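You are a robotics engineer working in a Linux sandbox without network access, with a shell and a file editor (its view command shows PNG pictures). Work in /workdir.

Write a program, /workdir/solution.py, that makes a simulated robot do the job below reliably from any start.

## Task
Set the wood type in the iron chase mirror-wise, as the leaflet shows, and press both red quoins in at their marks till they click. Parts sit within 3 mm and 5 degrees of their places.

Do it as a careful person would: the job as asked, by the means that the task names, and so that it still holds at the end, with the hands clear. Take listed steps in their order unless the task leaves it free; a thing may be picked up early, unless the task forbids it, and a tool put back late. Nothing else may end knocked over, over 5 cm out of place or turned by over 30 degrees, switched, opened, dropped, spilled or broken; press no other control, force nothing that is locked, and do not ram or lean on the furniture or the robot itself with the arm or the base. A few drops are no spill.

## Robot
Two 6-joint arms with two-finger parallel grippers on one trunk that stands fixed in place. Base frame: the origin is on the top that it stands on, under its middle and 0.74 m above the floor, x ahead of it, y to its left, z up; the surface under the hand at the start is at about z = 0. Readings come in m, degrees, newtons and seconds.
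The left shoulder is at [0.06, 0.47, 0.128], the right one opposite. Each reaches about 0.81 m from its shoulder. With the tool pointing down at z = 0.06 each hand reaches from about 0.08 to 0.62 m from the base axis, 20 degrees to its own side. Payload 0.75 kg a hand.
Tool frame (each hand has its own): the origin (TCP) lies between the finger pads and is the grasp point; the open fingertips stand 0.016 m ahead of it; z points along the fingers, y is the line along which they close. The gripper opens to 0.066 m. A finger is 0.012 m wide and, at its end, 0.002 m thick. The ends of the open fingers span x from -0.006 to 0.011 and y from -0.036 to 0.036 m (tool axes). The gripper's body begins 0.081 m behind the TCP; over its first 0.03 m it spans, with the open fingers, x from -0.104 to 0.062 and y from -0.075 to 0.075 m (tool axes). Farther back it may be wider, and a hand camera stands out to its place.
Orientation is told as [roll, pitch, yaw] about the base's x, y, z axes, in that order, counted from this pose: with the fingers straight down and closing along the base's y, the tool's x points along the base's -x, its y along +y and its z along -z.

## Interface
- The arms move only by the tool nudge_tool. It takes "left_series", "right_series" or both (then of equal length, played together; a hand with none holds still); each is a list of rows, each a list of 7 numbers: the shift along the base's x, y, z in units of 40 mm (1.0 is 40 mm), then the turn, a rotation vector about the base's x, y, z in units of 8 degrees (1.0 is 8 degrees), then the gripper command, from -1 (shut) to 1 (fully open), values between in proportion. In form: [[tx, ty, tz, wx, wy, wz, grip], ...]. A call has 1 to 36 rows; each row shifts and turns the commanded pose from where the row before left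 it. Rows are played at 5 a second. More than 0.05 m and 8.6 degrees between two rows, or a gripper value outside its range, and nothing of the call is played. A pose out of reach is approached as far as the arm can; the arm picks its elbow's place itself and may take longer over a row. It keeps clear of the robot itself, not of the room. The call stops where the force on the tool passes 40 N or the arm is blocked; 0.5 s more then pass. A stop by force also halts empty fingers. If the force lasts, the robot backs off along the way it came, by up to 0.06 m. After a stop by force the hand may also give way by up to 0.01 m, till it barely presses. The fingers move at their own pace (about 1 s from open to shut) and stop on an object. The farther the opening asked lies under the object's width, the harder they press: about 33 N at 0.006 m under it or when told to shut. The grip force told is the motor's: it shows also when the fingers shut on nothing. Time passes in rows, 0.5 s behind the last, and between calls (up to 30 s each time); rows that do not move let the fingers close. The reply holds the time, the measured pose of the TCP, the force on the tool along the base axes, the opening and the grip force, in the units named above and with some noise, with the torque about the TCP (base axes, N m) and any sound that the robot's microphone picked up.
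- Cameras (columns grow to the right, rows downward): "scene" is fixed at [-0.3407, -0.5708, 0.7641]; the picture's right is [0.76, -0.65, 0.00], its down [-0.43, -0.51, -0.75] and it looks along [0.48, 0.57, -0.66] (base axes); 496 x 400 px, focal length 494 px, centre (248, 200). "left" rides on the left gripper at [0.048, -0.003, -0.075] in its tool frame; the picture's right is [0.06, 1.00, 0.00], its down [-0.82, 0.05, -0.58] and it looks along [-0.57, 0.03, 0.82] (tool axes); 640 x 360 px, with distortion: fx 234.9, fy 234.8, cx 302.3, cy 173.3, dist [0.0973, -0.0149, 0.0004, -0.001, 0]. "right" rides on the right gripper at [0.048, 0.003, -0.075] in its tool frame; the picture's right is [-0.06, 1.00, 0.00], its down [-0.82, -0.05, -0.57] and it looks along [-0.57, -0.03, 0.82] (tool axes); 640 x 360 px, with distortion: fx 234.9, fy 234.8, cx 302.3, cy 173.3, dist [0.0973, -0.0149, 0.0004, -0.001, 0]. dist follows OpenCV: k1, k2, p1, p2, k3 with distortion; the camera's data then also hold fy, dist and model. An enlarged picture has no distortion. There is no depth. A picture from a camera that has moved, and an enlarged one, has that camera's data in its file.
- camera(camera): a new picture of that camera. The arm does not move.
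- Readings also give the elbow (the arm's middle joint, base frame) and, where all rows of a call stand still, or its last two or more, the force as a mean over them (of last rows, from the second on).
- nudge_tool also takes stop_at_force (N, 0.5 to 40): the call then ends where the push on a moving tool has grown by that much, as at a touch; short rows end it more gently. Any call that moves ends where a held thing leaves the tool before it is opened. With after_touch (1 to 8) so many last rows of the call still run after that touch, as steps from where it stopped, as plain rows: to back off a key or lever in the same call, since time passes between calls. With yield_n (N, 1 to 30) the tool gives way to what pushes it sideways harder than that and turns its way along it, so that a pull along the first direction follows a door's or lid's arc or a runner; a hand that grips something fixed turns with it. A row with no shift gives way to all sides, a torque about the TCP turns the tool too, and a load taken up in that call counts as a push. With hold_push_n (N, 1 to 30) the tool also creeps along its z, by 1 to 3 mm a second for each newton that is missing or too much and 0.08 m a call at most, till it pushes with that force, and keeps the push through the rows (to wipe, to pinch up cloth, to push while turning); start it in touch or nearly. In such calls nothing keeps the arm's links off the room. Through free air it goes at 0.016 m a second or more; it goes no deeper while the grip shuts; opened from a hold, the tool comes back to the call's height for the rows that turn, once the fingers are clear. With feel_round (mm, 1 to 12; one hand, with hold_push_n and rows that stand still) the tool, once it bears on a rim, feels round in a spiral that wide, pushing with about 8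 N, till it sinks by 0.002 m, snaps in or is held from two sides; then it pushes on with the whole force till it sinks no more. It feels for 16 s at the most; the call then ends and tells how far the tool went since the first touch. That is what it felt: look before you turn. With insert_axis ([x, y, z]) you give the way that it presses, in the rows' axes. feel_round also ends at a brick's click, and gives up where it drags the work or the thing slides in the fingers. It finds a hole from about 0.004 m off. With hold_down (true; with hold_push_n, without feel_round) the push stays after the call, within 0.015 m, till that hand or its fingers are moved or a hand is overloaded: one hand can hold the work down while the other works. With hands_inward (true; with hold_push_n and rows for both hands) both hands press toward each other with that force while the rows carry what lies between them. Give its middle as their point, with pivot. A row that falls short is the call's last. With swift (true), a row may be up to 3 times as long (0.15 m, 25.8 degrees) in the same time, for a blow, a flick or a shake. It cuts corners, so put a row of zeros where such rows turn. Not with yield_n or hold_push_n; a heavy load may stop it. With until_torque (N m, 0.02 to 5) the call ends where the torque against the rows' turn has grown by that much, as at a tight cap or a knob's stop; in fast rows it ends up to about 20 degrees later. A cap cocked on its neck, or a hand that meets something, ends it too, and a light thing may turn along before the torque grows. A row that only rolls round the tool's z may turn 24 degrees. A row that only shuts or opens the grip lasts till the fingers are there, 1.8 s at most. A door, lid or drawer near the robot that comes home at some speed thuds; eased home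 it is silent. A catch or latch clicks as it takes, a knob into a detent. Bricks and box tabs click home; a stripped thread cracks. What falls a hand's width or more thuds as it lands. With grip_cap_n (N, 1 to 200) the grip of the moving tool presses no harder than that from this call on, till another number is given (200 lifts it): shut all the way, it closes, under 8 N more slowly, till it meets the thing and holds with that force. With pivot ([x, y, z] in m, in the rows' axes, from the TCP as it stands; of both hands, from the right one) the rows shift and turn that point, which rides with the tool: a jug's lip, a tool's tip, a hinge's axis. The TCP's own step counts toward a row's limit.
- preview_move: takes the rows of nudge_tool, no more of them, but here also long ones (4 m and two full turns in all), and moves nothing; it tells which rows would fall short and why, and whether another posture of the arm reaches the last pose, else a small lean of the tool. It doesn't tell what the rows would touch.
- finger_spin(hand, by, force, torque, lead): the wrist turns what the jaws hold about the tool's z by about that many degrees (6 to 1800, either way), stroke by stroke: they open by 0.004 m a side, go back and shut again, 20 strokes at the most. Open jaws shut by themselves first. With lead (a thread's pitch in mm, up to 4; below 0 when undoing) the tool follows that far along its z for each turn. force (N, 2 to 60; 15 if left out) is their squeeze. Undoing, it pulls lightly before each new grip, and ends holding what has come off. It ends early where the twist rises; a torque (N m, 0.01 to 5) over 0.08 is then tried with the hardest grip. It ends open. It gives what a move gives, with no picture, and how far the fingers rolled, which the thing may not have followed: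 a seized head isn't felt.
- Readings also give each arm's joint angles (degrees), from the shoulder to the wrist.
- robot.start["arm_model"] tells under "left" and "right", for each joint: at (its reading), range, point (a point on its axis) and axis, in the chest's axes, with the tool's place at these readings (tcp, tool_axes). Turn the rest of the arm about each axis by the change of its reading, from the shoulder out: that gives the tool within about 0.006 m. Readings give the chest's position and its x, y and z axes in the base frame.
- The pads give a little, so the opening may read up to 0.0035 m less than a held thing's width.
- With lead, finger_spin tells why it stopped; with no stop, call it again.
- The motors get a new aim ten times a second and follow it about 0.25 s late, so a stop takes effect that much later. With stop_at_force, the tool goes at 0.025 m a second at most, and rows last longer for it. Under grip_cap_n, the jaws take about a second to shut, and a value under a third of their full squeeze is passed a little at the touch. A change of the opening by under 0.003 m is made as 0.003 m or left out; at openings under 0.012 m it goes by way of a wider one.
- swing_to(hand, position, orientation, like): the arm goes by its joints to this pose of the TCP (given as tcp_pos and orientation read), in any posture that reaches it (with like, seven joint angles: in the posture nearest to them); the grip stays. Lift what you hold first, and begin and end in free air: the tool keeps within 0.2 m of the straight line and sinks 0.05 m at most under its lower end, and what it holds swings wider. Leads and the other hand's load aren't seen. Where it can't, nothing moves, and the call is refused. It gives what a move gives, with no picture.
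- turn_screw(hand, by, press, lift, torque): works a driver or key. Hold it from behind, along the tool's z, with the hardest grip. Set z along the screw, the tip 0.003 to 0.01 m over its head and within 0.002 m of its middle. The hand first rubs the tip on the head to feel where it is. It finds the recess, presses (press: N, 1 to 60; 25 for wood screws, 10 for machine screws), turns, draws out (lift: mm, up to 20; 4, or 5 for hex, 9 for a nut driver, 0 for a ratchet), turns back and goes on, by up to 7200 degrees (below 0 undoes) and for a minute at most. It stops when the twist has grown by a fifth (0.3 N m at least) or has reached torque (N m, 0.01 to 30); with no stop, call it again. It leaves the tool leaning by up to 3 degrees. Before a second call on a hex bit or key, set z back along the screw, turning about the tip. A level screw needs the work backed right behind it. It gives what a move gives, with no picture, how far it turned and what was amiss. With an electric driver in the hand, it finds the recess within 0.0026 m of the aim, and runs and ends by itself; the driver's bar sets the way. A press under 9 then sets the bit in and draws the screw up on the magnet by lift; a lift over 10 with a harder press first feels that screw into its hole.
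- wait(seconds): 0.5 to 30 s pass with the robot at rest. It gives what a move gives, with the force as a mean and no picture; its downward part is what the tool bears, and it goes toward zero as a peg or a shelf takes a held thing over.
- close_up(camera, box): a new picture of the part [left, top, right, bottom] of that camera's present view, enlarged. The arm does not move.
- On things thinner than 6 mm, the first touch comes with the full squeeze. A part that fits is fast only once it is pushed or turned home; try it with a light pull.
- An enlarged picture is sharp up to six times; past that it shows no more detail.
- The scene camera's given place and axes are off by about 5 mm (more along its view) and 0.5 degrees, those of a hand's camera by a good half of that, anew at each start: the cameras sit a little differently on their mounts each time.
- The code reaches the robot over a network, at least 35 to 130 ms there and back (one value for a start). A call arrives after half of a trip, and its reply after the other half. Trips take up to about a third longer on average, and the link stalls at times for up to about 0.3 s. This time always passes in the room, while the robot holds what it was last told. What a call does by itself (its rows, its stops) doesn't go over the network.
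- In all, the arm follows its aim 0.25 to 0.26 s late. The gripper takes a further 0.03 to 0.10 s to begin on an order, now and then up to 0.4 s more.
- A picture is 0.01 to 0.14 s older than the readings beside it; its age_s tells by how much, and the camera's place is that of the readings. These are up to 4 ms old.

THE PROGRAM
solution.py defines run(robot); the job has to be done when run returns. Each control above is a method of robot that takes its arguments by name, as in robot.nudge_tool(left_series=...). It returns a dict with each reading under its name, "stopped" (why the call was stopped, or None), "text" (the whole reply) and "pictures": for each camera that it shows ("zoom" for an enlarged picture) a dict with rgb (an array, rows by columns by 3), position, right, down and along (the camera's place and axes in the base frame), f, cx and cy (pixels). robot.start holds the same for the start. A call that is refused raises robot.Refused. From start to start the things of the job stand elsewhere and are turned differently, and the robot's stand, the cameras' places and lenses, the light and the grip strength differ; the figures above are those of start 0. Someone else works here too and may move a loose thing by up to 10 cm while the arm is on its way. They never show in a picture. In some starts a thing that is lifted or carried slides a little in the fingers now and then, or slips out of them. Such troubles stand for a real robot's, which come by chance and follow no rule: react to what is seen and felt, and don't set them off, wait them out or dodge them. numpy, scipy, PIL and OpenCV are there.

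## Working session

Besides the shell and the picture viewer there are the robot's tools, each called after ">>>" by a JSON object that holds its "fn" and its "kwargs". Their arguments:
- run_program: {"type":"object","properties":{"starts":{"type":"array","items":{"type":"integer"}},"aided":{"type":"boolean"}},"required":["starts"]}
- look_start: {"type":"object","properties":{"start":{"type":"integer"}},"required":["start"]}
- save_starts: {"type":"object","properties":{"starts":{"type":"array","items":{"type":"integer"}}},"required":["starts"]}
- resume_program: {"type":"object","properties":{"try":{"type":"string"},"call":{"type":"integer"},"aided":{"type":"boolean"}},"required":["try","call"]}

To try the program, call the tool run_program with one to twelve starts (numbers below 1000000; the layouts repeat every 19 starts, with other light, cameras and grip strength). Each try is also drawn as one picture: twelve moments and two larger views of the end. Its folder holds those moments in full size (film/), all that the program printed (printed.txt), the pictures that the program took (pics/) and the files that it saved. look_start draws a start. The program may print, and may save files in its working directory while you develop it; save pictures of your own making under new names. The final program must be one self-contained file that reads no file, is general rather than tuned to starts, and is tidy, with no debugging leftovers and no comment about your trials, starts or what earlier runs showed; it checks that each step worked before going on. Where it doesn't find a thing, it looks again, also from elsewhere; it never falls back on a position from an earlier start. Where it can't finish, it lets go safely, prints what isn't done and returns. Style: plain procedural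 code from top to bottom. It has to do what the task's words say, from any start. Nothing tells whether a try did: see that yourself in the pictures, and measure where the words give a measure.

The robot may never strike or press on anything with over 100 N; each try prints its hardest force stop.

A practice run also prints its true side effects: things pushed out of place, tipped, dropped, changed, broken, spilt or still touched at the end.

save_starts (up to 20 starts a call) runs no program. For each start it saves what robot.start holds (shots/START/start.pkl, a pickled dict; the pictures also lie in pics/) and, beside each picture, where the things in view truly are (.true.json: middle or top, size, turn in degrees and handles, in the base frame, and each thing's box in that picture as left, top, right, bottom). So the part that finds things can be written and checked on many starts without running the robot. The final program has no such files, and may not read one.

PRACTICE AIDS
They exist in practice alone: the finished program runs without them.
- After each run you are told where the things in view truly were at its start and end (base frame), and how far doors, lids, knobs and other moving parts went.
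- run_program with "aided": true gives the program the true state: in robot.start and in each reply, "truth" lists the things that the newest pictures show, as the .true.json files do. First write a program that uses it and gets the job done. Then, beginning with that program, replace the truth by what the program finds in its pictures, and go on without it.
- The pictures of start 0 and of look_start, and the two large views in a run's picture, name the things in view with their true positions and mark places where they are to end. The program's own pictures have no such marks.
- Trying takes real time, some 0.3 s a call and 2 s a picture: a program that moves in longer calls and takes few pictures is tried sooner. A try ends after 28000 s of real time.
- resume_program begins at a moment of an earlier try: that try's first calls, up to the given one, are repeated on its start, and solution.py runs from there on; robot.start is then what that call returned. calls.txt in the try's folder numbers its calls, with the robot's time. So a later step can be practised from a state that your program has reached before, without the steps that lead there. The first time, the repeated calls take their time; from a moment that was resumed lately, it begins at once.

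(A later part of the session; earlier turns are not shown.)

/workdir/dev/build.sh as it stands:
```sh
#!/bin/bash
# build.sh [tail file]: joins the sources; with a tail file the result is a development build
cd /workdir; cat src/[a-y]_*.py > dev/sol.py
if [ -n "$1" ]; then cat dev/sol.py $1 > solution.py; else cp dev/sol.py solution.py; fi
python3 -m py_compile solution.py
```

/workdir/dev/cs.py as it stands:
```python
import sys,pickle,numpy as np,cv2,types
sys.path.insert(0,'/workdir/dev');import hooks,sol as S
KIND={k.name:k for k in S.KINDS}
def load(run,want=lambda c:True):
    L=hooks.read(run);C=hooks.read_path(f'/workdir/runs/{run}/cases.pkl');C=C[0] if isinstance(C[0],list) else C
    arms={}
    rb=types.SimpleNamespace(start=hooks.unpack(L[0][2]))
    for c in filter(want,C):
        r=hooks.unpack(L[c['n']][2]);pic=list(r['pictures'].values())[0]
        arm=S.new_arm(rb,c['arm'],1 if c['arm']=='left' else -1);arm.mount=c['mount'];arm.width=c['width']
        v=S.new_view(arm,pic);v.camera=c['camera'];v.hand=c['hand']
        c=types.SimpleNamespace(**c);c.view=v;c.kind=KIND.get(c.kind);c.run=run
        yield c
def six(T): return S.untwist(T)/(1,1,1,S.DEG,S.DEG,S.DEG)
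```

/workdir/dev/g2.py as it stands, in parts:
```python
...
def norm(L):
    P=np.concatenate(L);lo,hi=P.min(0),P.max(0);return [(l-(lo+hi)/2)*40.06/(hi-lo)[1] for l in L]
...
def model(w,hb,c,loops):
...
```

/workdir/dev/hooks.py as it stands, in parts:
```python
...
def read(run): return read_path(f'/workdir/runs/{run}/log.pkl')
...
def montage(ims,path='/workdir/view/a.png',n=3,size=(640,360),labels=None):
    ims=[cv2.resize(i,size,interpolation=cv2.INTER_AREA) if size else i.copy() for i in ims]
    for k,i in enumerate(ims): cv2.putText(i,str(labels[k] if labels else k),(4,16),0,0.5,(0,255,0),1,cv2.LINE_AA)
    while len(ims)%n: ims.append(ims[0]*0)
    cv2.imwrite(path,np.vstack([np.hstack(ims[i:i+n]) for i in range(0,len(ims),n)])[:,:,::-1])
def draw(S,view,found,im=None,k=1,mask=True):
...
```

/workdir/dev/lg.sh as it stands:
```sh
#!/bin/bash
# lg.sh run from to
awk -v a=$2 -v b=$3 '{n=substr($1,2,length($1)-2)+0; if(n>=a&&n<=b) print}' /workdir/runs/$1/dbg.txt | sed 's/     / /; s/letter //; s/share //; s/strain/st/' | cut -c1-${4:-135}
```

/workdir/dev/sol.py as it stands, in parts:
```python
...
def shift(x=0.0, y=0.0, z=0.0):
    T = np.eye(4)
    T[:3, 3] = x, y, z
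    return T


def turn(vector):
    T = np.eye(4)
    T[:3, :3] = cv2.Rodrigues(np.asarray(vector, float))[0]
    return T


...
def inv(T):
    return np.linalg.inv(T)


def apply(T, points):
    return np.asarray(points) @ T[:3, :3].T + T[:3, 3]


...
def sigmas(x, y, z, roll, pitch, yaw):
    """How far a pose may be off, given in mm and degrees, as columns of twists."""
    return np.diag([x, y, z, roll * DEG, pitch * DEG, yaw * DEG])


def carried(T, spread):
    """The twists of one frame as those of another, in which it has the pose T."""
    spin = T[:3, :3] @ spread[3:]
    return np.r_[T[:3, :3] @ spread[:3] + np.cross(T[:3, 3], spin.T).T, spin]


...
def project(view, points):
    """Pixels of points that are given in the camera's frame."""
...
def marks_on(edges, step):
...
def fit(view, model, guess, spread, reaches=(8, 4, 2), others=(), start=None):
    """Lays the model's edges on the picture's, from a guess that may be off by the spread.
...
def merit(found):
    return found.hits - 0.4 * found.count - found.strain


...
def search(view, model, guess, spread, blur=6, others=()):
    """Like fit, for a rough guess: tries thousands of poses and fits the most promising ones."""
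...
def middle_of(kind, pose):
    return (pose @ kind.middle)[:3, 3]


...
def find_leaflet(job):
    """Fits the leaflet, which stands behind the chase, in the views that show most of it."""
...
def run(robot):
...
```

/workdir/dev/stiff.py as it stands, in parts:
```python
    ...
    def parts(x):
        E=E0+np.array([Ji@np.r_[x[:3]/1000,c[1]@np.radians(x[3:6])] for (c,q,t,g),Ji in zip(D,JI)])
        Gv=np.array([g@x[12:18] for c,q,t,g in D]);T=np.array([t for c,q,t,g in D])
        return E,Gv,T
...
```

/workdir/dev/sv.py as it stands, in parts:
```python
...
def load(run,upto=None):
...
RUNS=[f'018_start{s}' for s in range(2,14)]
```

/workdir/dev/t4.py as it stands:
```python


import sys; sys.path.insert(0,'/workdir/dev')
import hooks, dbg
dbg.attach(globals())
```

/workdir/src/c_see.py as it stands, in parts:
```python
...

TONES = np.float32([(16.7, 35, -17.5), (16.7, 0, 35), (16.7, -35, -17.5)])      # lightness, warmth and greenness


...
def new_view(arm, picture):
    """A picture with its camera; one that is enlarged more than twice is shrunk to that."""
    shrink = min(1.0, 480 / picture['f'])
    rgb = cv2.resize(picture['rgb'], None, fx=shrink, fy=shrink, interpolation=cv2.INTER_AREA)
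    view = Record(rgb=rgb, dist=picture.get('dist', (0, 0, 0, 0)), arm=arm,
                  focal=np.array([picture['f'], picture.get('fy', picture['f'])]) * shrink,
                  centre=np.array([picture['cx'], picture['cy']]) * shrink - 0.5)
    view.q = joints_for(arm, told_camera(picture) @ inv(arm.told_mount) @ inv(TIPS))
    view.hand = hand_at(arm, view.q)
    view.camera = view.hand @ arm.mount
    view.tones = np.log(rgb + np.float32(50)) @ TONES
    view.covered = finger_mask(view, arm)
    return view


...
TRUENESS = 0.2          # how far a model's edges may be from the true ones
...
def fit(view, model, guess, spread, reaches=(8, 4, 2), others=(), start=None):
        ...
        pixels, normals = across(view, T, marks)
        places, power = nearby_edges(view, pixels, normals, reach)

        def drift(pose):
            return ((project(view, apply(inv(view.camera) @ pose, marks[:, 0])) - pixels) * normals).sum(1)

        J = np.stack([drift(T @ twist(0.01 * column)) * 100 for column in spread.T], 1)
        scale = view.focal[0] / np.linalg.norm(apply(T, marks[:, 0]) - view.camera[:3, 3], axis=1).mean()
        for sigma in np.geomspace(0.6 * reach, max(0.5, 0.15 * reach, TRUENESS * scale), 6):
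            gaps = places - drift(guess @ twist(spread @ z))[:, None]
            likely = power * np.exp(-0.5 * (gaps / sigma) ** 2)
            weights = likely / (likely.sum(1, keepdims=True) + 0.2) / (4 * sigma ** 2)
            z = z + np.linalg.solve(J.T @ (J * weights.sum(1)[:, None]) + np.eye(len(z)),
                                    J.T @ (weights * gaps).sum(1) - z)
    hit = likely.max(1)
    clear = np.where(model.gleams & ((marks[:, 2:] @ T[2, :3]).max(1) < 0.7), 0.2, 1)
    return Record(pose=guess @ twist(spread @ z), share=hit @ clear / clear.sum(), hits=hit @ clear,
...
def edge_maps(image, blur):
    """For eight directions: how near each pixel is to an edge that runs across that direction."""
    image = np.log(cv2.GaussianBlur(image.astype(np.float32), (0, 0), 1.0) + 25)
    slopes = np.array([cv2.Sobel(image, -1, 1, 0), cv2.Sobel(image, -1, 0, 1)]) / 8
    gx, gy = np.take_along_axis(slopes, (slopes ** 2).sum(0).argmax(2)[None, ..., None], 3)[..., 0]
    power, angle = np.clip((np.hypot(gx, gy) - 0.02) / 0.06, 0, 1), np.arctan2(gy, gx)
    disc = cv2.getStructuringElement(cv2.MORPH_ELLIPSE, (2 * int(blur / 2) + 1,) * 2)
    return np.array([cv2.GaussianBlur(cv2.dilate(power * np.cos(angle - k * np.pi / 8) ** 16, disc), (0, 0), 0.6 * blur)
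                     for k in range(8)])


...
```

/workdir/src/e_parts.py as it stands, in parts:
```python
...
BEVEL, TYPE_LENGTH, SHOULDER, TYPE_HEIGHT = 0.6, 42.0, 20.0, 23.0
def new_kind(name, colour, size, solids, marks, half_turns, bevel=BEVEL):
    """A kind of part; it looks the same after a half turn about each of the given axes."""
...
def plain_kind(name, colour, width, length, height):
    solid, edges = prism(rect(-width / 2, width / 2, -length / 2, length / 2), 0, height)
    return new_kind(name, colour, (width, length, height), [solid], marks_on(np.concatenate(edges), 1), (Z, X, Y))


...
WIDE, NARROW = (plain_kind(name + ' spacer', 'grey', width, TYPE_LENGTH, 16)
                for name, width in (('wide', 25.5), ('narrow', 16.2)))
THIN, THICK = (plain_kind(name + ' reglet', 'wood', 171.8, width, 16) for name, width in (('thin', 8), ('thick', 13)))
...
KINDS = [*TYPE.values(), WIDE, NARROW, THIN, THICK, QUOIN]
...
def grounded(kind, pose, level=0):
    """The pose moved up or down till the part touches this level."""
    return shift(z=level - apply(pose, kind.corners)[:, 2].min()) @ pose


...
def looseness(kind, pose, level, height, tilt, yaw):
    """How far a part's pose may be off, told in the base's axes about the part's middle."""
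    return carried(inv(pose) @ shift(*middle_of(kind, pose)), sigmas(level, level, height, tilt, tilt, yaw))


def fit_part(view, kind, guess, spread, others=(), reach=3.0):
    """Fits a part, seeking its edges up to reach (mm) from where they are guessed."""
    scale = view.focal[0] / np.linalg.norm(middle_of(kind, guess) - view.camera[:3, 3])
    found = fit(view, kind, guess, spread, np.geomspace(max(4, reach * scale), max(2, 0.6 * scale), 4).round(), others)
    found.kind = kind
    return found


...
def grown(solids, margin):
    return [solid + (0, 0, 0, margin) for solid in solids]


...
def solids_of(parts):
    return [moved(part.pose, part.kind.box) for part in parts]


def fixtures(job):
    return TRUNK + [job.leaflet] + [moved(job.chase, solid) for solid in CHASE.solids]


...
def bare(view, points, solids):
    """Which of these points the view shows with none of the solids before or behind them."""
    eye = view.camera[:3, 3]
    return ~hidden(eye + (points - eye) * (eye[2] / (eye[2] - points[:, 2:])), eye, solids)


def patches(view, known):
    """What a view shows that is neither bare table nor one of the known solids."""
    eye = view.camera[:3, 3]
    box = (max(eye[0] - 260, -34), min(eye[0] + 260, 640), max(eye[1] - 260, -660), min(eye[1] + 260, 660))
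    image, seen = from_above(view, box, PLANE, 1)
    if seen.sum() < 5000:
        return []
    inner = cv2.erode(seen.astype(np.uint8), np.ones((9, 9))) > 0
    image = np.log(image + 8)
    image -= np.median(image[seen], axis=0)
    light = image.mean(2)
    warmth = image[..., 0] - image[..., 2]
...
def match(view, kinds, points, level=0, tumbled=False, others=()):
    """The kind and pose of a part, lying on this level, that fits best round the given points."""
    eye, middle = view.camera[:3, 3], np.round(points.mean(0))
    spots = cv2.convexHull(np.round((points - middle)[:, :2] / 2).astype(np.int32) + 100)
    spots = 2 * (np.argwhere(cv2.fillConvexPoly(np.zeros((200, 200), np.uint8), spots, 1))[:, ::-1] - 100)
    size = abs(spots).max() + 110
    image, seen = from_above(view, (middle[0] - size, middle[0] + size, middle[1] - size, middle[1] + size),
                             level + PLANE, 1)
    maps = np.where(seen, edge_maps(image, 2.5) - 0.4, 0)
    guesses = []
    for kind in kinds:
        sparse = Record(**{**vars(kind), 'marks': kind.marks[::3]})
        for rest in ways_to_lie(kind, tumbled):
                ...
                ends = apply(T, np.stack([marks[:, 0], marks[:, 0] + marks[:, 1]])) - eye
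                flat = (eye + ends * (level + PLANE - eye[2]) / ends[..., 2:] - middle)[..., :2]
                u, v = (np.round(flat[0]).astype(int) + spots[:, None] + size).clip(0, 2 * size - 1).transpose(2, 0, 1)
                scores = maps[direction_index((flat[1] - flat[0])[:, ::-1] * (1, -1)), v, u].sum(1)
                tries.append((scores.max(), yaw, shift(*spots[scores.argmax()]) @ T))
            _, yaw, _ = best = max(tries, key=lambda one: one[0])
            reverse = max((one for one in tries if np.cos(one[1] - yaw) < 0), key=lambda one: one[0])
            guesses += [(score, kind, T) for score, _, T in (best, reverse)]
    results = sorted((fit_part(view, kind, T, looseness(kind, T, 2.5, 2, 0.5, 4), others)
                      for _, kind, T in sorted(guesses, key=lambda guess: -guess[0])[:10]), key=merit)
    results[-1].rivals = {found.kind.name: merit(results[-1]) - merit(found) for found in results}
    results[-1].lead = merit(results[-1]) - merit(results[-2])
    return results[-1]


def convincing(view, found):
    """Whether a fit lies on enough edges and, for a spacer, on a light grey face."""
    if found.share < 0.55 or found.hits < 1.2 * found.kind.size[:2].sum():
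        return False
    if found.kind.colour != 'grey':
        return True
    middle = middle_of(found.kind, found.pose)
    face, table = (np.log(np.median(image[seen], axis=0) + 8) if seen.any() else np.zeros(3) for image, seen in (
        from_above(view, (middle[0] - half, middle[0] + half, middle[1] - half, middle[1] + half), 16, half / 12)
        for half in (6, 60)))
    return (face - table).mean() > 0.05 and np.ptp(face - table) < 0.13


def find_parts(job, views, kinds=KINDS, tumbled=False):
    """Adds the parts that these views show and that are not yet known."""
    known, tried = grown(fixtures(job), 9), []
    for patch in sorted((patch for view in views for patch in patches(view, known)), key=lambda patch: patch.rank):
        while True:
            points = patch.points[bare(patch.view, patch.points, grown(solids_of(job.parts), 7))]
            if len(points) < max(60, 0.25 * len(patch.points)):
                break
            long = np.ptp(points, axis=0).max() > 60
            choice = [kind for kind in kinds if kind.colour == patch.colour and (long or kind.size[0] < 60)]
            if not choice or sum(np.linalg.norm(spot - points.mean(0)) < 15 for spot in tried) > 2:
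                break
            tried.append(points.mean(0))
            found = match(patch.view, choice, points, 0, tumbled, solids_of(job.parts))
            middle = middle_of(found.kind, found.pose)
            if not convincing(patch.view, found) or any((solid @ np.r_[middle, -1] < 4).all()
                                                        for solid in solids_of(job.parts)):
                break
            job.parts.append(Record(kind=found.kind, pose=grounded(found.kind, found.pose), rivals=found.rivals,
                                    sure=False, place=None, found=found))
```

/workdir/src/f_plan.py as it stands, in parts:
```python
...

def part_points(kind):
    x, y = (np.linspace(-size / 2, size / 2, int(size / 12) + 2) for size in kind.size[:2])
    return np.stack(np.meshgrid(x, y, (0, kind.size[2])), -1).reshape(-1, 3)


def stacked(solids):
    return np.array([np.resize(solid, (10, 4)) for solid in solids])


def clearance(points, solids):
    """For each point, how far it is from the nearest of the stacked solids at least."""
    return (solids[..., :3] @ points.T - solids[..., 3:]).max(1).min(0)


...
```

View /workdir/view/a.png

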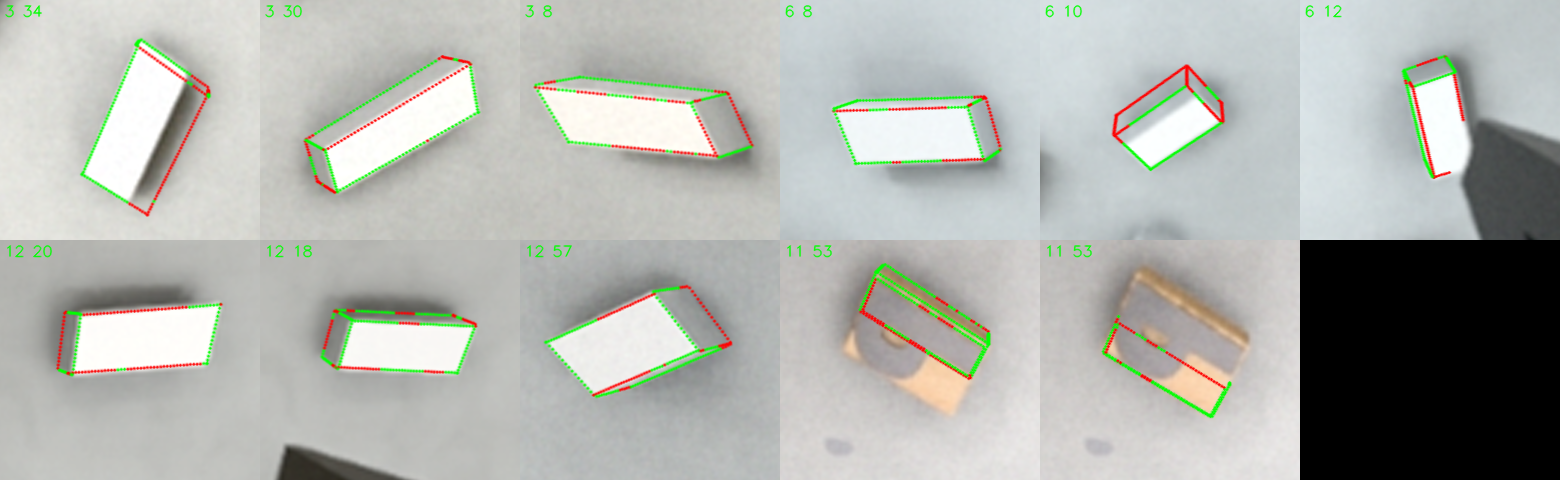

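```bash
cd /workdir; python3 - <<'E'
p='src/c_see.py';s=open(p).read()
s=s.replace("max(0.5, 0.15 * reach, TRUENESS * scale), 6)","max(1.1 if model.gleams else 0.5, 0.15 * reach, TRUENESS * scale), 6)")
old=s[s.index("    image = np.log(cv2.GaussianBlur(image.astype"):s.index("    disc = cv2.getStructuringElement(cv2.MORPH_ELLIPSE, (2 * int(blur")]
s=s.replace(old,"""    image = cv2.GaussianBlur(tones(image), (0, 0), 0.8)
    slopes = np.array([cv2.Sobel(image, -1, 1, 0), cv2.Sobel(image, -1, 0, 1)]) / 8
    gx, gy = np.take_along_axis(slopes, (slopes ** 2).sum(0).argmax(2)[None, ..., None], 3)[..., 0]
    power, angle = np.clip((np.hypot(gx, gy) - 0.6) / 1.8, 0, 1), np.arctan2(gy, gx)
""")
s=s.replace("""TONES = np.float32([(16.7, 35, -17.5), (16.7, 0, 35), (16.7, -35, -17.5)])      # lightness, warmth and greenness
""","""

def tones(rgb):
    \"\"\"Lightness, warmth and greenness, on a scale that depends little on the light.\"\"\"
    return np.log(rgb + np.float32(50)) @ np.float32([(16.7, 35, -17.5), (16.7, 0, 35), (16.7, -35, -17.5)])
""")
s=s.replace("view.tones = np.log(rgb + np.float32(50)) @ TONES","view.tones = tones(rgb)")
open(p,'w').write(s)
p='src/e_parts.py';s=open(p).read()
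old=s[s.index("    results = sorted((fit_part(view, kind, T"):s.index("def convincing")]
s=s.replace(old,"""    return [fit_part(view, kind, T, looseness(kind, T, 2.5, 2, 0.5, 4), others)
            for _, kind, T in sorted(guesses, key=lambda guess: -guess[0])[:10]]


""")
s=s.replace('''"""The kind and pose of a part, lying on this level, that fits best round the given points."""''','''"""The kinds and poses of a part, lying on this level, that fit best round the given points."""''')
old=s[s.index("def find_parts"):]
s=s.replace(old,'''def recognise(job, sights, kinds, level, tumbled):
    """The part that best explains what several views show at one spot, or None."""
    others = solids_of(job.parts)
    guesses = [found for view, points in sights[:2]
               for found in sorted(match(view, kinds, points, level, tumbled, others), key=merit)[-4:]]
    best, rivals = Record(merit=-np.inf), {}
    for guess in guesses:
        pose = grounded(guess.kind, guess.pose, level)
        fits = [fit_part(view, guess.kind, pose, looseness(guess.kind, pose, 2.5, 1.5, 0.5, 2), others, 4)
                for view, _ in sights]
        total = sum(map(merit, fits))
        rivals[guess.kind.name] = max(total, rivals.get(guess.kind.name, total))
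        good = [found for (view, _), found in zip(sights, fits) if convincing(view, found)]
        if good and total > best.merit:
            best = Record(merit=total, kind=guess.kind, pose=grounded(guess.kind, good[0].pose, level), sure=False,
                          place=None, rivals=rivals, found=good[0])
    return best if best.merit > 0 else None


def find_parts(job, views, kinds=KINDS, tumbled=False):
    """Adds the parts that these views show and that are not yet known."""
    known = grown(fixtures(job), 9)
    waiting = sorted((patch for view in views for patch in patches(view, known)), key=lambda patch: patch.rank)

    def unexplained(patch):
        points = patch.points[bare(patch.view, patch.points, grown(solids_of(job.parts), 7))]
        return points if len(points) >= max(60, 0.25 * len(patch.points)) else None

    while waiting:
        first, points = waiting[0], unexplained(waiting[0])
        if points is None:
            waiting.pop(0)
            continue
        alike = [patch for patch in waiting if patch.colour == first.colour and unexplained(patch) is not None
                 and np.linalg.norm(unexplained(patch) - points.mean(0), axis=1).min() < 14][:3] or [first]
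        long = any(np.ptp(unexplained(patch), axis=0).max() > 60 for patch in alike)
        choice = [kind for kind in kinds if kind.colour == first.colour and (long or kind.size[0] < 60)]
        part = choice and recognise(job, [(patch.view, unexplained(patch)) for patch in alike], choice, 0, tumbled)
        if part and not any(overlap(part, other) for other in job.parts):
            job.parts.append(part)
        else:
            waiting = [patch for patch in waiting if not any(patch is other for other in [first] + alike[:2])]
''')
s=s.replace('''def fixtures(job):''','''def part_points(kind):
    x, y = (np.linspace(-size / 2, size / 2, int(size / 12) + 2) for size in kind.size[:2])
    return np.stack(np.meshgrid(x, y, (0, kind.size[2])), -1).reshape(-1, 3)


def overlap(part, other):
    """Whether two parts would take up the same room."""
    return any((apply(inv(b.pose) @ a.pose, a.kind.middle[:3, 3] + (part_points(a.kind) - a.kind.middle[:3, 3])
                      * (1 - 6 / a.kind.size)) @ b.kind.box[:, :3].T < b.kind.box[:, 3]).all(1).any()
               for a, b in ((part, other), (other, part)))


def fixtures(job):''')
open(p,'w').write(s)
p='src/f_plan.py';s=open(p).read()
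s=s.replace('''def part_points(kind):
    x, y = (np.linspace(-size / 2, size / 2, int(size / 12) + 2) for size in kind.size[:2])
    return np.stack(np.meshgrid(x, y, (0, kind.size[2])), -1).reshape(-1, 3)


''','')
open(p,'w').write(s)
E
dev/build.sh dev/t4.py; cd dev; time OMP_NUM_THREADS=1 python3 f1.py
```

```text
start2 19/17 52s min 0.60 grey 0.86
start3 19/17 45s min 0.59 grey 0.63
start4 19/16 46s extra quoin [420.  -7.] 0.57; min 0.56 grey 0.89
start5 19/17 60s min 0.61 grey 0.86
start6 19/16 40s extra quoin [ 462. -143.] 0.70; min 0.64 grey 0.75
start7 19/18 44s min 0.62 grey 0.77
start8 19/16 41s N yaw -180; extra quoin [408. -99.] 0.63; min 0.67 grey 0.81
start9 21/18 43s extra I [623. 601.] 0.69; extra narrow spacer [545.  55.] 0.58; min 0.66 grey 0.86
start10 19/16 50s extra quoin [451. -63.] 0.86; min 0.66 grey 0.82
start11 20/17 39s extra thick reglet [610. 605.] 0.66; min 0.60 grey 0.80
start12 19/21 40s MISS quoin [700. 470.]; MISS quoin [624.  -9.]; min 0.66 grey 0.71
start13 19/18 50s thin reglet off 49; thick reglet off 11; K off 10; min 0.58 grey 0.75
real	5m1.168s
user	9m30.664s
sys	0m2.163s
```

```bash
cd /workdir/dev; cat > f5.py <<'E'
from sv import *
ims=[];labs=[]
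for a in sys.argv[1:]:
    s,x,y=a.split(',');job=load(f'018_start{s}');c=np.array([float(x),float(y)]);S.find_leaflet(job)
    m0=S.recognise
    def rec(job,sights,*a):
        if min(np.linalg.norm(p[:,:2]-c,axis=1).min() for v,p in sights)>25: return None
        f=m0(job,sights,*a)
        print(s,[(v.n,len(p)) for v,p in sights],f and (f.kind.name,'share %.2f'%f.found.share,six(f.pose).round(),{k:round(v) for k,v in f.rivals.items()}))
        for v,p in sights:
            g=f and S.fit_part(v,f.kind,f.pose,S.looseness(f.kind,f.pose,2.5,1.5,.5,2),(),4)
            uv=S.project(v,S.apply(S.inv(v.camera),np.r_[c,10]))
            ims.append(cv2.getRectSubPix(hooks.draw(S,v,g,k=2,mask=False),(500,300),tuple((uv*2).tolist())));labs.append(f'{s} {v.n}')
        return f
    S.recognise=rec;S.find_parts(job,job.views);S.recognise=m0
hooks.montage(ims,n=3,size=None,labels=labs)
E
python3 - <<'E'
from sv import *
for o in load('018_start13').truth:
    if 'reglet' in o['name']: print(o)
E
python3 f5.py 4,413,-14 13,168,237
```

```text
{'name': 'thin reglet', 'centre': [0.093, 0.261, 0.008], 'size': [0.172, 0.008, 0.016], 'yaw': -16.0, 'tilt': 0, 'foot_top_z': [0.0, 0.016]}
{'name': 'thick reglet', 'centre': [0.405, -0.302, 0.008], 'size': [0.172, 0.013, 0.016], 'yaw': -159.0, 'tilt': 0, 'foot_top_z': [0.0, 0.016]}
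4 [(67, 1375), (63, 1410), (30, 1438)] ('quoin', 'share 0.57', array([420.,  -7.,   9.,  98.,  48., -97.]), {'quoin': 230})
13 [(26, 479), (28, 166), (16, 2018)] ('thin reglet', 'share 0.73', array([139., 245.,   0.,  -1.,   0., -18.]), {'letter I': 3, 'thin reglet': 189})
```

View /workdir/view/a.png

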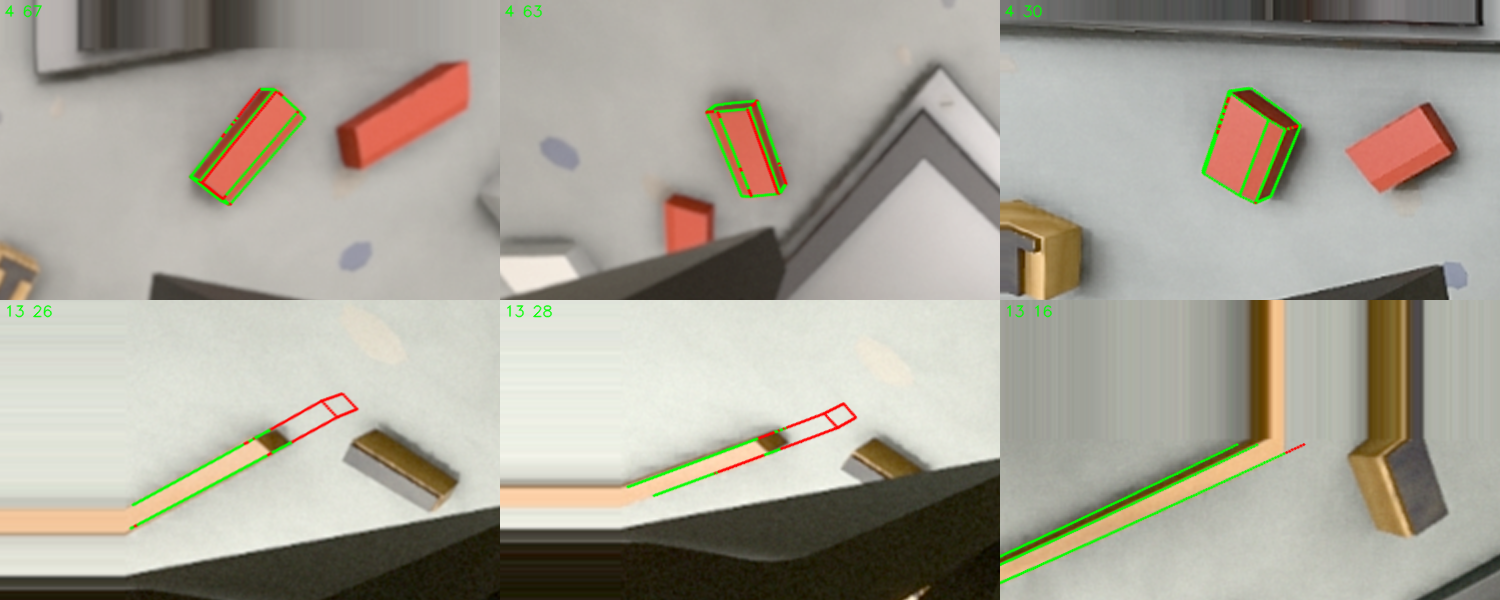

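```bash
cd /workdir; python3 - <<'E'
p='src/e_parts.py';s=open(p).read()
s=s.replace("def recognise(job, sights, kinds, level, tumbled):","def recognise(job, views, points, kinds, level, tumbled):")
s=s.replace("for view, points in sights[:2]\n","for view in views[:2]\n")
s=s.replace("                for view, _ in sights]","                for view in views]")
s=s.replace("for (view, _), found in zip(sights, fits)","for view, found in zip(views, fits)")
old=s[s.index("        long = any(np.ptp(unexplained"):s.index("        if part and not any(overlap")]
s=s.replace(old,"""        points = np.concatenate([unexplained(patch) for patch in alike])
        long = np.ptp(points, axis=0).max() > 60
        choice = [kind for kind in kinds if kind.colour == first.colour and (long or kind.size[0] < 60)]
        part = choice and recognise(job, [patch.view for patch in alike], points, choice, 0, tumbled)
""")
s=s.replace("box = (max(eye[0] - 260, -34), min(eye[0] + 260, 640), max(eye[1] - 260, -660), min(eye[1] + 260, 660))","box = (max(eye[0] - 260, -34), min(eye[0] + 260, 620), max(eye[1] - 260, -620), min(eye[1] + 260, 620))")
s=s.replace("""    spots = cv2.convexHull(np.round((points - middle)[:, :2] / 2).astype(np.int32) + 100)
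""","""    spots = cv2.convexHull(np.round((points - middle)[:, :2] / 2).clip(-99, 99).astype(np.int32) + 100)
""")
open(p,'w').write(s)
E
dev/build.sh dev/t4.py; cd dev; cat > f6.py <<'E'
from sv import *
from multiprocessing import Pool
def one(run):
    job=load(run);T,N=pickle.load(open(f'/workdir/runs/{run}/notes.pkl','rb'));out=[]
    for n,k,pose,arm in N:
        if k!='quoin' or job.L[n][0]!='close_up': continue
        v=view(job,n);K=S.QUOIN
        flip=K.middle@S.turn(S.X*np.pi)@S.inv(K.middle)
        ups=[K.middle@S.turn(S.Y*a*np.pi/2)@S.inv(K.middle) for a in (1,-1)]
        fs=[]
        for p in [pose,pose@flip]+[S.grounded(K,pose@u) for u in ups]:
            fs.append(S.search(v,K,p,S.looseness(K,p,3,1.5,.5,3),4))
        o=min(T,key=lambda o:np.linalg.norm(np.array(o['centre'][:2])*1000-pose[:2,3]))
        b=max(fs,key=S.merit);up=b.pose[:3,2]
        out.append('%s %d %s sh %.2f rel %.0f tilt %s'%(run[9:],n,[round(S.merit(f)) for f in fs],b.share,(np.arctan2(up[1],up[0])/S.DEG-o['yaw'])%360 if 'quoin' in o['name'] else -1,o['tilt']))
    return out
if __name__=='__main__':
    with Pool(2) as P:
        for s in P.imap(one,RUNS): print(' | '.join(s),flush=True)
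E
OMP_NUM_THREADS=1 python3 f6.py
```

```text
2 127 [79, 12, -8, 0] sh 0.76 rel 270 tilt 90 | 2 129 [78, 20, -28, -15] sh 0.76 rel 270 tilt 90 | 2 134 [110, 2, 41, 42] sh 0.90 rel 271 tilt 90 | 2 136 [120, -3, 28, 54] sh 0.95 rel 270 tilt 90
3 115 [98, -4, -14, 11] sh 0.81 rel 269 tilt 90 | 3 117 [95, -3, 21, -21] sh 0.80 rel 269 tilt 90 | 3 122 [-73, -90, -76, -79] sh 0.05 rel 271 tilt 90 | 3 124 [-87, -107, -92, -113] sh 0.07 rel 272 tilt 90
4 115 [13, 112, 44, 40] sh 0.79 rel 270 tilt 90 | 4 117 [4, 179, 8, 56] sh 0.95 rel 270 tilt 90 | 4 121 [109, 28, 29, 44] sh 0.80 rel 270 tilt 90 | 4 123 [152, -7, 16, 35] sh 0.92 rel 270 tilt 90
5 128 [134, 9, 1, 27] sh 0.86 rel 270 tilt 90 | 5 130 [107, 23, -11, 28] sh 0.72 rel 270 tilt 90 | 5 134 [123, 24, 23, 39] sh 0.96 rel 270 tilt 90 | 5 136 [136, 58, 51, 58] sh 0.97 rel 270 tilt 90
6 115 [90, -27, 1, -12] sh 0.84 rel 56 tilt 90 | 6 117 [105, 11, 27, 2] sh 0.84 rel 56 tilt 90 | 6 122 [96, 26, 38, 18] sh 0.73 rel 271 tilt 90 | 6 124 [166, 10, 24, 34] sh 0.89 rel 270 tilt 90

8 115 [142, 20, 20, 38] sh 0.89 rel -1 tilt 0 | 8 117 [142, 47, 23, 4] sh 0.89 rel -1 tilt 0 | 8 122 [126, 16, 25, 41] sh 0.84 rel 270 tilt 90 | 8 124 [168, 25, 4, 47] sh 0.90 rel 270 tilt 90
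9 122 [94, 24, 9, 31] sh 0.83 rel 270 tilt 90 | 9 124 [162, 21, -18, 33] sh 0.97 rel 270 tilt 90 | 9 128 [145, 29, -10, 28] sh 0.91 rel 270 tilt 90 | 9 130 [111, 25, -17, 30] sh 0.92 rel 270 tilt 90
10 122 [110, 28, 2, 25] sh 0.90 rel -1 tilt 0 | 10 124 [130, 32, 42, 42] sh 0.97 rel -1 tilt 0 | 10 136 [112, 19, 36, -19] sh 0.79 rel 269 tilt 90 | 10 138 [153, 5, 18, 6] sh 0.86 rel 269 tilt 90
11 122 [156, 33, -2, 18] sh 0.95 rel 270 tilt 90 | 11 124 [164, 69, 0, 29] sh 0.97 rel 270 tilt 90 | 11 128 [101, -10, 7, 14] sh 0.85 rel 270 tilt 90 | 11 130 [102, 15, 18, -16] sh 0.83 rel 269 tilt 90
12 115 [109, 19, -26, -39] sh 0.90 rel 271 tilt 90 | 12 117 [166, 32, 9, 31] sh 0.97 rel 270 tilt 90 | 12 128 [107, 6, -58, -30] sh 0.86 rel 269 tilt 90 | 12 130 [153, 24, 0, -36] sh 0.93 rel 269 tilt 90
13 121 [109, 27, 5, 20] sh 0.85 rel 269 tilt 90 | 13 123 [117, -9, 28, 15] sh 0.89 rel 269 tilt 90 | 13 134 [105, -9, 32, 19] sh 0.88 rel 269 tilt 90 | 13 136 [118, 21, 40, 24] sh 0.89 rel 269 tilt 90
```

```bash
cd /workdir/dev; cat > c5.py <<'E'
from cs import *
import collections
from multiprocessing import Pool
def one(run):
    out=[]
    for c in load(run):
        if c.what=='chase':
            sp=S.carried(S.inv(c.pose)@c.view.hand,S.sigmas(2.5,2.5,2.5,.6,.6,.6))
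            f=S.fit(c.view,S.CHASE,c.pose,sp,(12,6,3,2),c.others)
            g=S.fit(c.view,S.CHASE,c.pose@S.shift(14,11),sp*.3,(6,3,2),c.others)
        else:
            sp=S.looseness(c.kind,c.pose,1.5,1,.7,1.5)
            f=S.fit_part(c.view,c.kind,c.pose,sp,c.others,2)
            g=S.fit_part(c.view,c.kind,c.pose@S.shift(7,9)@S.turn(S.Z*.3),sp,c.others,2)
        out.append((c.what+' '+(c.kind.colour+('L' if c.kind.size[0]>60 else '') if c.kind else ''),c.share,f.share,g.share,run,c.n,six(S.inv(c.pose)@f.pose)))
    return out
if __name__=='__main__':
    with Pool(2) as P: R=sum(P.map(one,[f'017_start{i}' for i in range(4)]),[])
    for k in sorted({r[0] for r in R}):
        A=np.array([r[1:4] for r in R if r[0]==k]);D=np.array([r[6] for r in R if r[0]==k])
        print('%-16s %3d'%(k,len(A)),'old',np.percentile(A[:,0],(0,10,50)),'new',np.percentile(A[:,1],(0,10,50)),'false',np.percentile(A[:,2],(50,90,100)),'shift',D.std(0))
    print([(r[0],r[4][-1],r[5],round(r[2],2)) for r in R if r[2]<.5])
E
OMP_NUM_THREADS=1 python3 c5.py; grep -h "grip.*spacer" ../runs/017_start*/dbg.txt | cut -c1-150
```

```text
chase             43 old [0.44 0.56 0.69] new [0.53 0.63 0.72] false [0.25 0.33 0.38] shift [0.48 0.15 0.23 0.13 0.24 0.15]
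grip grey          8 old [0.57 0.61 0.84] new [0.87 0.87 0.91] false [0.03 0.08 0.14] shift [0.09 0.1  0.23 0.11 0.08 0.07]
grip wood         24 old [0.71 0.78 0.83] new [0.78 0.85 0.9 ] false [0.09 0.12 0.17] shift [0.06 0.03 0.04 0.08 0.1  0.06]
grip woodL         4 old [0.66 0.67 0.72] new [0.78 0.78 0.79] false [0.07 0.14 0.16] shift [0.39 0.07 0.27 0.01 0.22 0.06]
identify grey      6 old [0.61 0.62 0.68] new [0.8  0.81 0.87] false [0.02 0.05 0.07] shift [0.07 0.07 0.15 0.12 0.22 0.03]
identify wood     14 old [0.02 0.46 0.73] new [0.03 0.53 0.85] false [0.06 0.08 0.09] shift [0.05 0.05 0.15 0.09 0.34 0.08]
identify woodL     2 old [0.84 0.84 0.85] new [0.77 0.78 0.8 ] false [0.08 0.09 0.09] shift [0.11 0.01 0.27 0.12 0.14 0.  ]
place grey         9 old [0.17 0.34 0.82] new [0.42 0.45 0.91] false [0.1  0.15 0.17] shift [0.65 0.47 0.68 0.21 0.46 0.15]
place wood        26 old [0.66 0.69 0.75] new [0.69 0.75 0.81] false [0.12 0.16 0.17] shift [0.12 0.13 0.3  0.23 0.24 0.15]
place woodL        5 old [0.31 0.5  0.83] new [0.34 0.53 0.88] false [0.11 0.22 0.25] shift [0.62 0.07 0.71 0.18 0.27 0.04]
second grey        5 old [0.71 0.71 0.74] new [0.79 0.81 0.89] false [0.02 0.02 0.03] shift [0.03 0.06 0.08 0.12 0.12 0.05]
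second wood       12 old [0.75 0.75 0.78] new [0.81 0.84 0.88] false [0.07 0.1  0.1 ] shift [0.03 0.05 0.11 0.2  0.25 0.08]
second woodL       2 old [0.72 0.73 0.79] new [0.81 0.82 0.83] false [0.11 0.11 0.12] shift [0.23 0.07 0.44 0.   0.12 0.05]
[('place woodL', '0', 306, np.float64(0.34)), ('identify wood', '2', 115, np.float64(0.03)), ('identify wood', '2', 151, np.float64(0.43)), ('place grey', '3', 235, np.float64(0.46)), ('place grey', '3', 238, np.float64(0.42))]
[145]     grip wide spacer share 0.90 n 164 strain 0.3 | moved 0.0 0.0 0.3 0.1 0.2 0.3 | grip 0.1 0.0 6.7 0.2 -0.2 179.7 w 41.2
[147]     grip wide spacer share 0.87 n 164 strain 2.3 | moved 0.0 -0.0 -0.0 -0.1 2.2 -0.1 | grip 0.2 -0.0 6.7 3.7 -0.1 179.8 w 41.2
[146]     grip wide spacer share 0.57 n 163 strain 1.8 | moved -1.3 -0.0 -0.7 -0.1 1.3 -0.2 | grip -1.7 -0.0 7.6 -2.0 -0.2 -179.8 w 41.2
[148]     grip wide spacer share 0.87 n 163 strain 0.2 | moved 0.1 -0.0 0.1 -0.2 -0.0 0.1 | grip -1.6 -0.1 7.5 -1.9 -0.6 -179.9 w 41.2
[331]     grip narrow spacer share 0.63 n 134 strain 1.5 | moved 0.6 -0.3 0.8 -0.0 1.0 -0.1 | grip 0.2 -0.3 6.3 -1.4 -0.0 -179.9 w 41.2
[333]     grip narrow spacer share 0.88 n 134 strain 0.2 | moved -0.0 -0.1 -0.2 -0.0 0.5 -0.0 | grip 0.2 -0.3 6.5 -2.3 -0.1 -179.9 w 41.2
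[222]     grip wide spacer share 0.74 n 94 strain 2.2 | moved -1.9 0.6 -3.1 -0.2 7.0 0.1 | grip 1.0 -0.6 11.3 0.2 -17.1 -0.1 w 41.2
[224]     grip wide spacer share 0.82 n 94 strain 0.1 | moved 0.1 0.1 0.4 0.0 0.0 0.0 | grip 1.0 -0.7 10.9 0.2 -17.2 -0.2 w 41.2
```

```bash
cd /workdir/dev; python3 - <<'E'
from cs import *
ims=[];labs=[]
for run,ns in(('017_start3',(222,224,235,238)),('017_start0',(306,))):
    for c in load(run,lambda c:c['n'] in ns and c['what']!='chase'):
        f=S.fit_part(c.view,c.kind,c.pose,S.looseness(c.kind,c.pose,1.5,1,.7,1.5),c.others,2)
        uv=S.project(c.view,S.apply(S.inv(c.view.camera),S.middle_of(c.kind,c.pose)));k=640/c.view.rgb.shape[1]*(2 if c.n in(238,306) else 1)
        ims.append(cv2.getRectSubPix(hooks.draw(S,c.view,f,k=k,mask=False),(500,300),tuple((uv*k).tolist())));labs.append(f'{c.n} {c.kind.name} {f.share:.2f}')
hooks.montage(ims[:6],n=3,size=None,labels=labs)
E
cd ..; dev/lg.sh 017_start3 215 240 | cut -c1-170
```

```text
[216] identify wide spacer 0.66 n 210 st 4.8 | 340.8 257.8 2.9 2.1 -0.5 -154.8
[218] second wide spacer 0.74 n 210 st 1.0 | 340.9 257.9 2.2 2.3 -0.4 -154.8
[222] grip wide spacer 0.74 n 94 st 2.2 | moved -1.9 0.6 -3.1 -0.2 7.0 0.1 | grip 1.0 -0.6 11.3 0.2 -17.1 -0.1 w 41.2
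[224] grip wide spacer 0.82 n 94 st 0.1 | moved 0.1 0.1 0.4 0.0 0.0 0.0 | grip 1.0 -0.7 10.9 0.2 -17.2 -0.2 w 41.2
[225] chase  0.67 n 236 st 0.6 | 0.6 -0.0 1.0 -0.1 -0.4 -0.1
[227] low 2.9 -0.1 1.8 0.1 0.1 -0.1
[228] left -1.8 1.4 5.6 -0.1 -0.3 0.2
[229] down -1.0 1.1 2.5 -0.1 -0.5 0.2
[234] chase  0.65 n 352 st 0.7 | 0.7 0.2 0.7 -0.1 -0.4 -0.0
[235] place wide spacer 0.39 n 136 st 3.2 | 38.7 36.0 0.1 0.0 0.1 -89.9
[238] chase  0.75 n 378 st 0.6 | -1.2 -1.6 -0.7 -0.1 0.1 0.0
[238] place wide spacer 0.17 n 195 st 0.5 | 38.4 38.0 0.4 -0.0 0.2 -89.9
[238] !! Trying again: the wide spacer is not where it was set down
```

View /workdir/view/a.png

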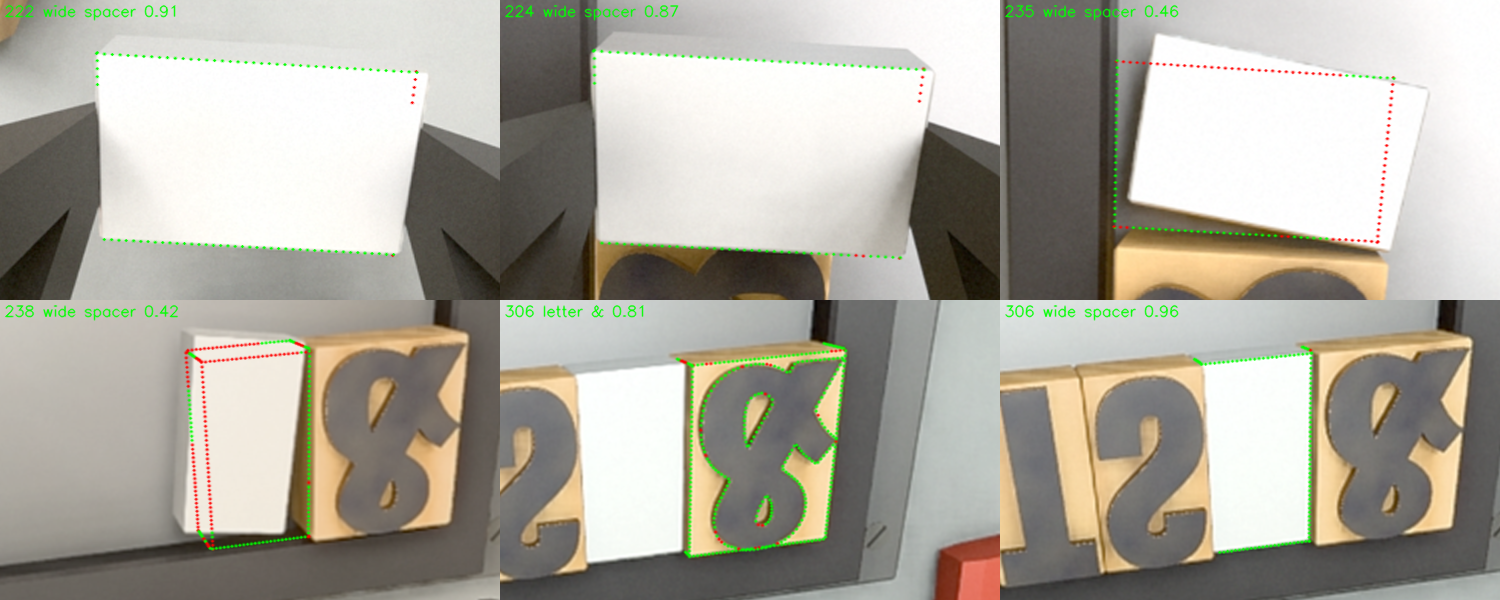

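```bash
cd /workdir/dev; cat > f7.py <<'E'
from sv import *
from multiprocessing import Pool
def one(run):
    job=load(run);T,N=pickle.load(open(f'/workdir/runs/{run}/notes.pkl','rb'));out=[]
    for n,k,pose,arm in N:
        if job.L[n][0]!='close_up' or not('spacer' in k or k=='letter I' and pose[1,3]>-320): continue
        v=view(job,n);K=KIND[k]
        f=S.search(v,K,pose,S.looseness(K,pose,3,3,.5,3),4)
        if f.share<.5: continue
        g=S.fit_part(v,K,f.pose,S.looseness(K,f.pose,3,5,.3,3))
        u=S.project(v,S.apply(S.inv(v.camera)@g.pose,[0,0,16])).astype(int)
        out.append('%s%s %.1f (%d %.2f)'%(k.split()[-k.startswith('l')][0],arm[0],g.pose[2,3],v.rgb[u[1],u[0]].mean(),g.share))
    return run[9:]+': '+'; '.join(out)
if __name__=='__main__':
    with Pool(2) as P:
        for s in P.imap(one,RUNS): print(s,flush=True)
E
OMP_NUM_THREADS=1 python3 f7.py
```

```text
2: wl 3.1 (164 0.87); wl 2.8 (149 0.80); Il -0.4 (52 0.83); Il -0.2 (42 0.82)
3: wl 3.7 (255 0.90); wl 2.5 (249 0.89); nl 4.8 (254 0.68); nl 2.9 (252 0.71)
4: nl 2.7 (249 0.78); nl 1.9 (228 0.78); wl 1.9 (234 0.86); wl 1.0 (220 0.79); Il -0.6 (70 0.85); Il -0.1 (64 0.78)
5: Il -0.9 (56 0.85); Il -0.5 (40 0.79); wl 1.4 (217 0.91); wl 0.9 (208 0.89); nl 0.9 (217 0.87); nl 0.1 (190 0.95)
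6: Il -0.3 (114 0.83); Il 0.2 (104 0.79); nl 1.8 (203 0.72); nl 1.5 (232 0.71); wl 1.8 (232 0.91); wl 1.1 (220 0.85)
7: Il 0.8 (112 0.80); Il 0.7 (100 0.86); nl 2.5 (227 0.73); nl 1.6 (214 0.75)
8: nl 3.6 (233 0.79); nl 2.9 (225 0.87); Il 1.0 (82 0.82); Il 0.9 (71 0.90)
9: wl 1.4 (231 0.86); wl 1.1 (191 0.90); nl 2.9 (222 0.87); nl 2.7 (204 0.80)
10: Il 1.9 (82 0.83); Il 1.8 (101 0.75); wl 0.4 (250 0.86); wl -0.2 (222 0.91); nl 0.3 (207 0.84); nl -0.2 (203 0.83)
11: Ir 1.0 (147 0.89); Ir 0.4 (141 0.93)
12: nr 2.3 (241 0.83); nr 0.7 (211 0.74); Il -0.8 (108 0.82); Il -0.5 (83 0.79); wl 0.7 (231 0.87); wl 0.6 (224 0.81)
13: nl 1.7 (240 0.84); nl 0.9 (225 0.88); Il 0.2 (114 0.78); Il 0.4 (85 0.83); wl 2.9 (237 0.97); wl 2.1 (221 0.89)
```

```bash
cd /workdir; python3 - <<'E'
p='src/e_parts.py';s=open(p).read()
s=s.replace("""    return new_kind(name, colour, (width, length, height), [solid], marks_on(np.concatenate(edges), 1), (Z, X, Y))""","""    return new_kind(name, colour, (width, length, height), [solid], marks_on(np.concatenate(edges), 1), (Z, X, Y),
                    0.2 if colour == 'grey' else BEVEL)""")
s=s.replace("('narrow', 16.2)","('narrow', 16.3)")
open(p,'w').write(s)
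E
dev/build.sh dev/t4.py; cd dev; OMP_NUM_THREADS=1 python3 f7.py | sed 's/; I[lr] [-0-9.]* ([0-9 .]*)//g'
```

```text
2: wl 0.2 (164 0.93); wl 0.4 (146 0.89)
3: wl 0.4 (255 0.89); wl -0.2 (249 0.93); nl 1.2 (254 0.94); nl 0.0 (252 0.88)
4: nl -0.1 (249 0.96); nl -0.1 (228 0.96); wl -0.5 (234 0.87); wl -0.8 (220 0.84)
5: Il -0.9 (56 0.85); wl -0.0 (219 0.90); wl -0.1 (206 0.88); nl -1.8 (217 0.95); nl -2.1 (191 0.95)
6: Il -0.3 (114 0.83); nl -0.8 (203 0.96); nl -0.7 (233 0.93); wl -1.2 (232 0.91); wl -1.4 (220 0.91)
7: Il 0.8 (112 0.80); nl -0.3 (227 0.92); nl -0.6 (214 0.92)
8: nl 0.8 (232 0.92); nl 0.8 (225 0.89)
9: wl -1.2 (231 0.83); wl -0.9 (191 0.91); nl -0.4 (222 0.90); nl -0.1 (203 0.93)
10: Il 1.9 (82 0.83); wl -1.4 (250 0.89); wl -1.5 (222 0.94); nl -2.8 (208 0.97); nl -2.5 (204 0.97)
11: Ir 1.0 (147 0.89)
12: nr -0.8 (241 0.95); nr -1.5 (211 0.92); wl -1.9 (231 0.88); wl -1.4 (224 0.89)
13: nl -1.1 (240 0.94); nl -1.2 (225 0.92); wl -0.3 (237 0.88); wl -0.2 (221 0.86)
```

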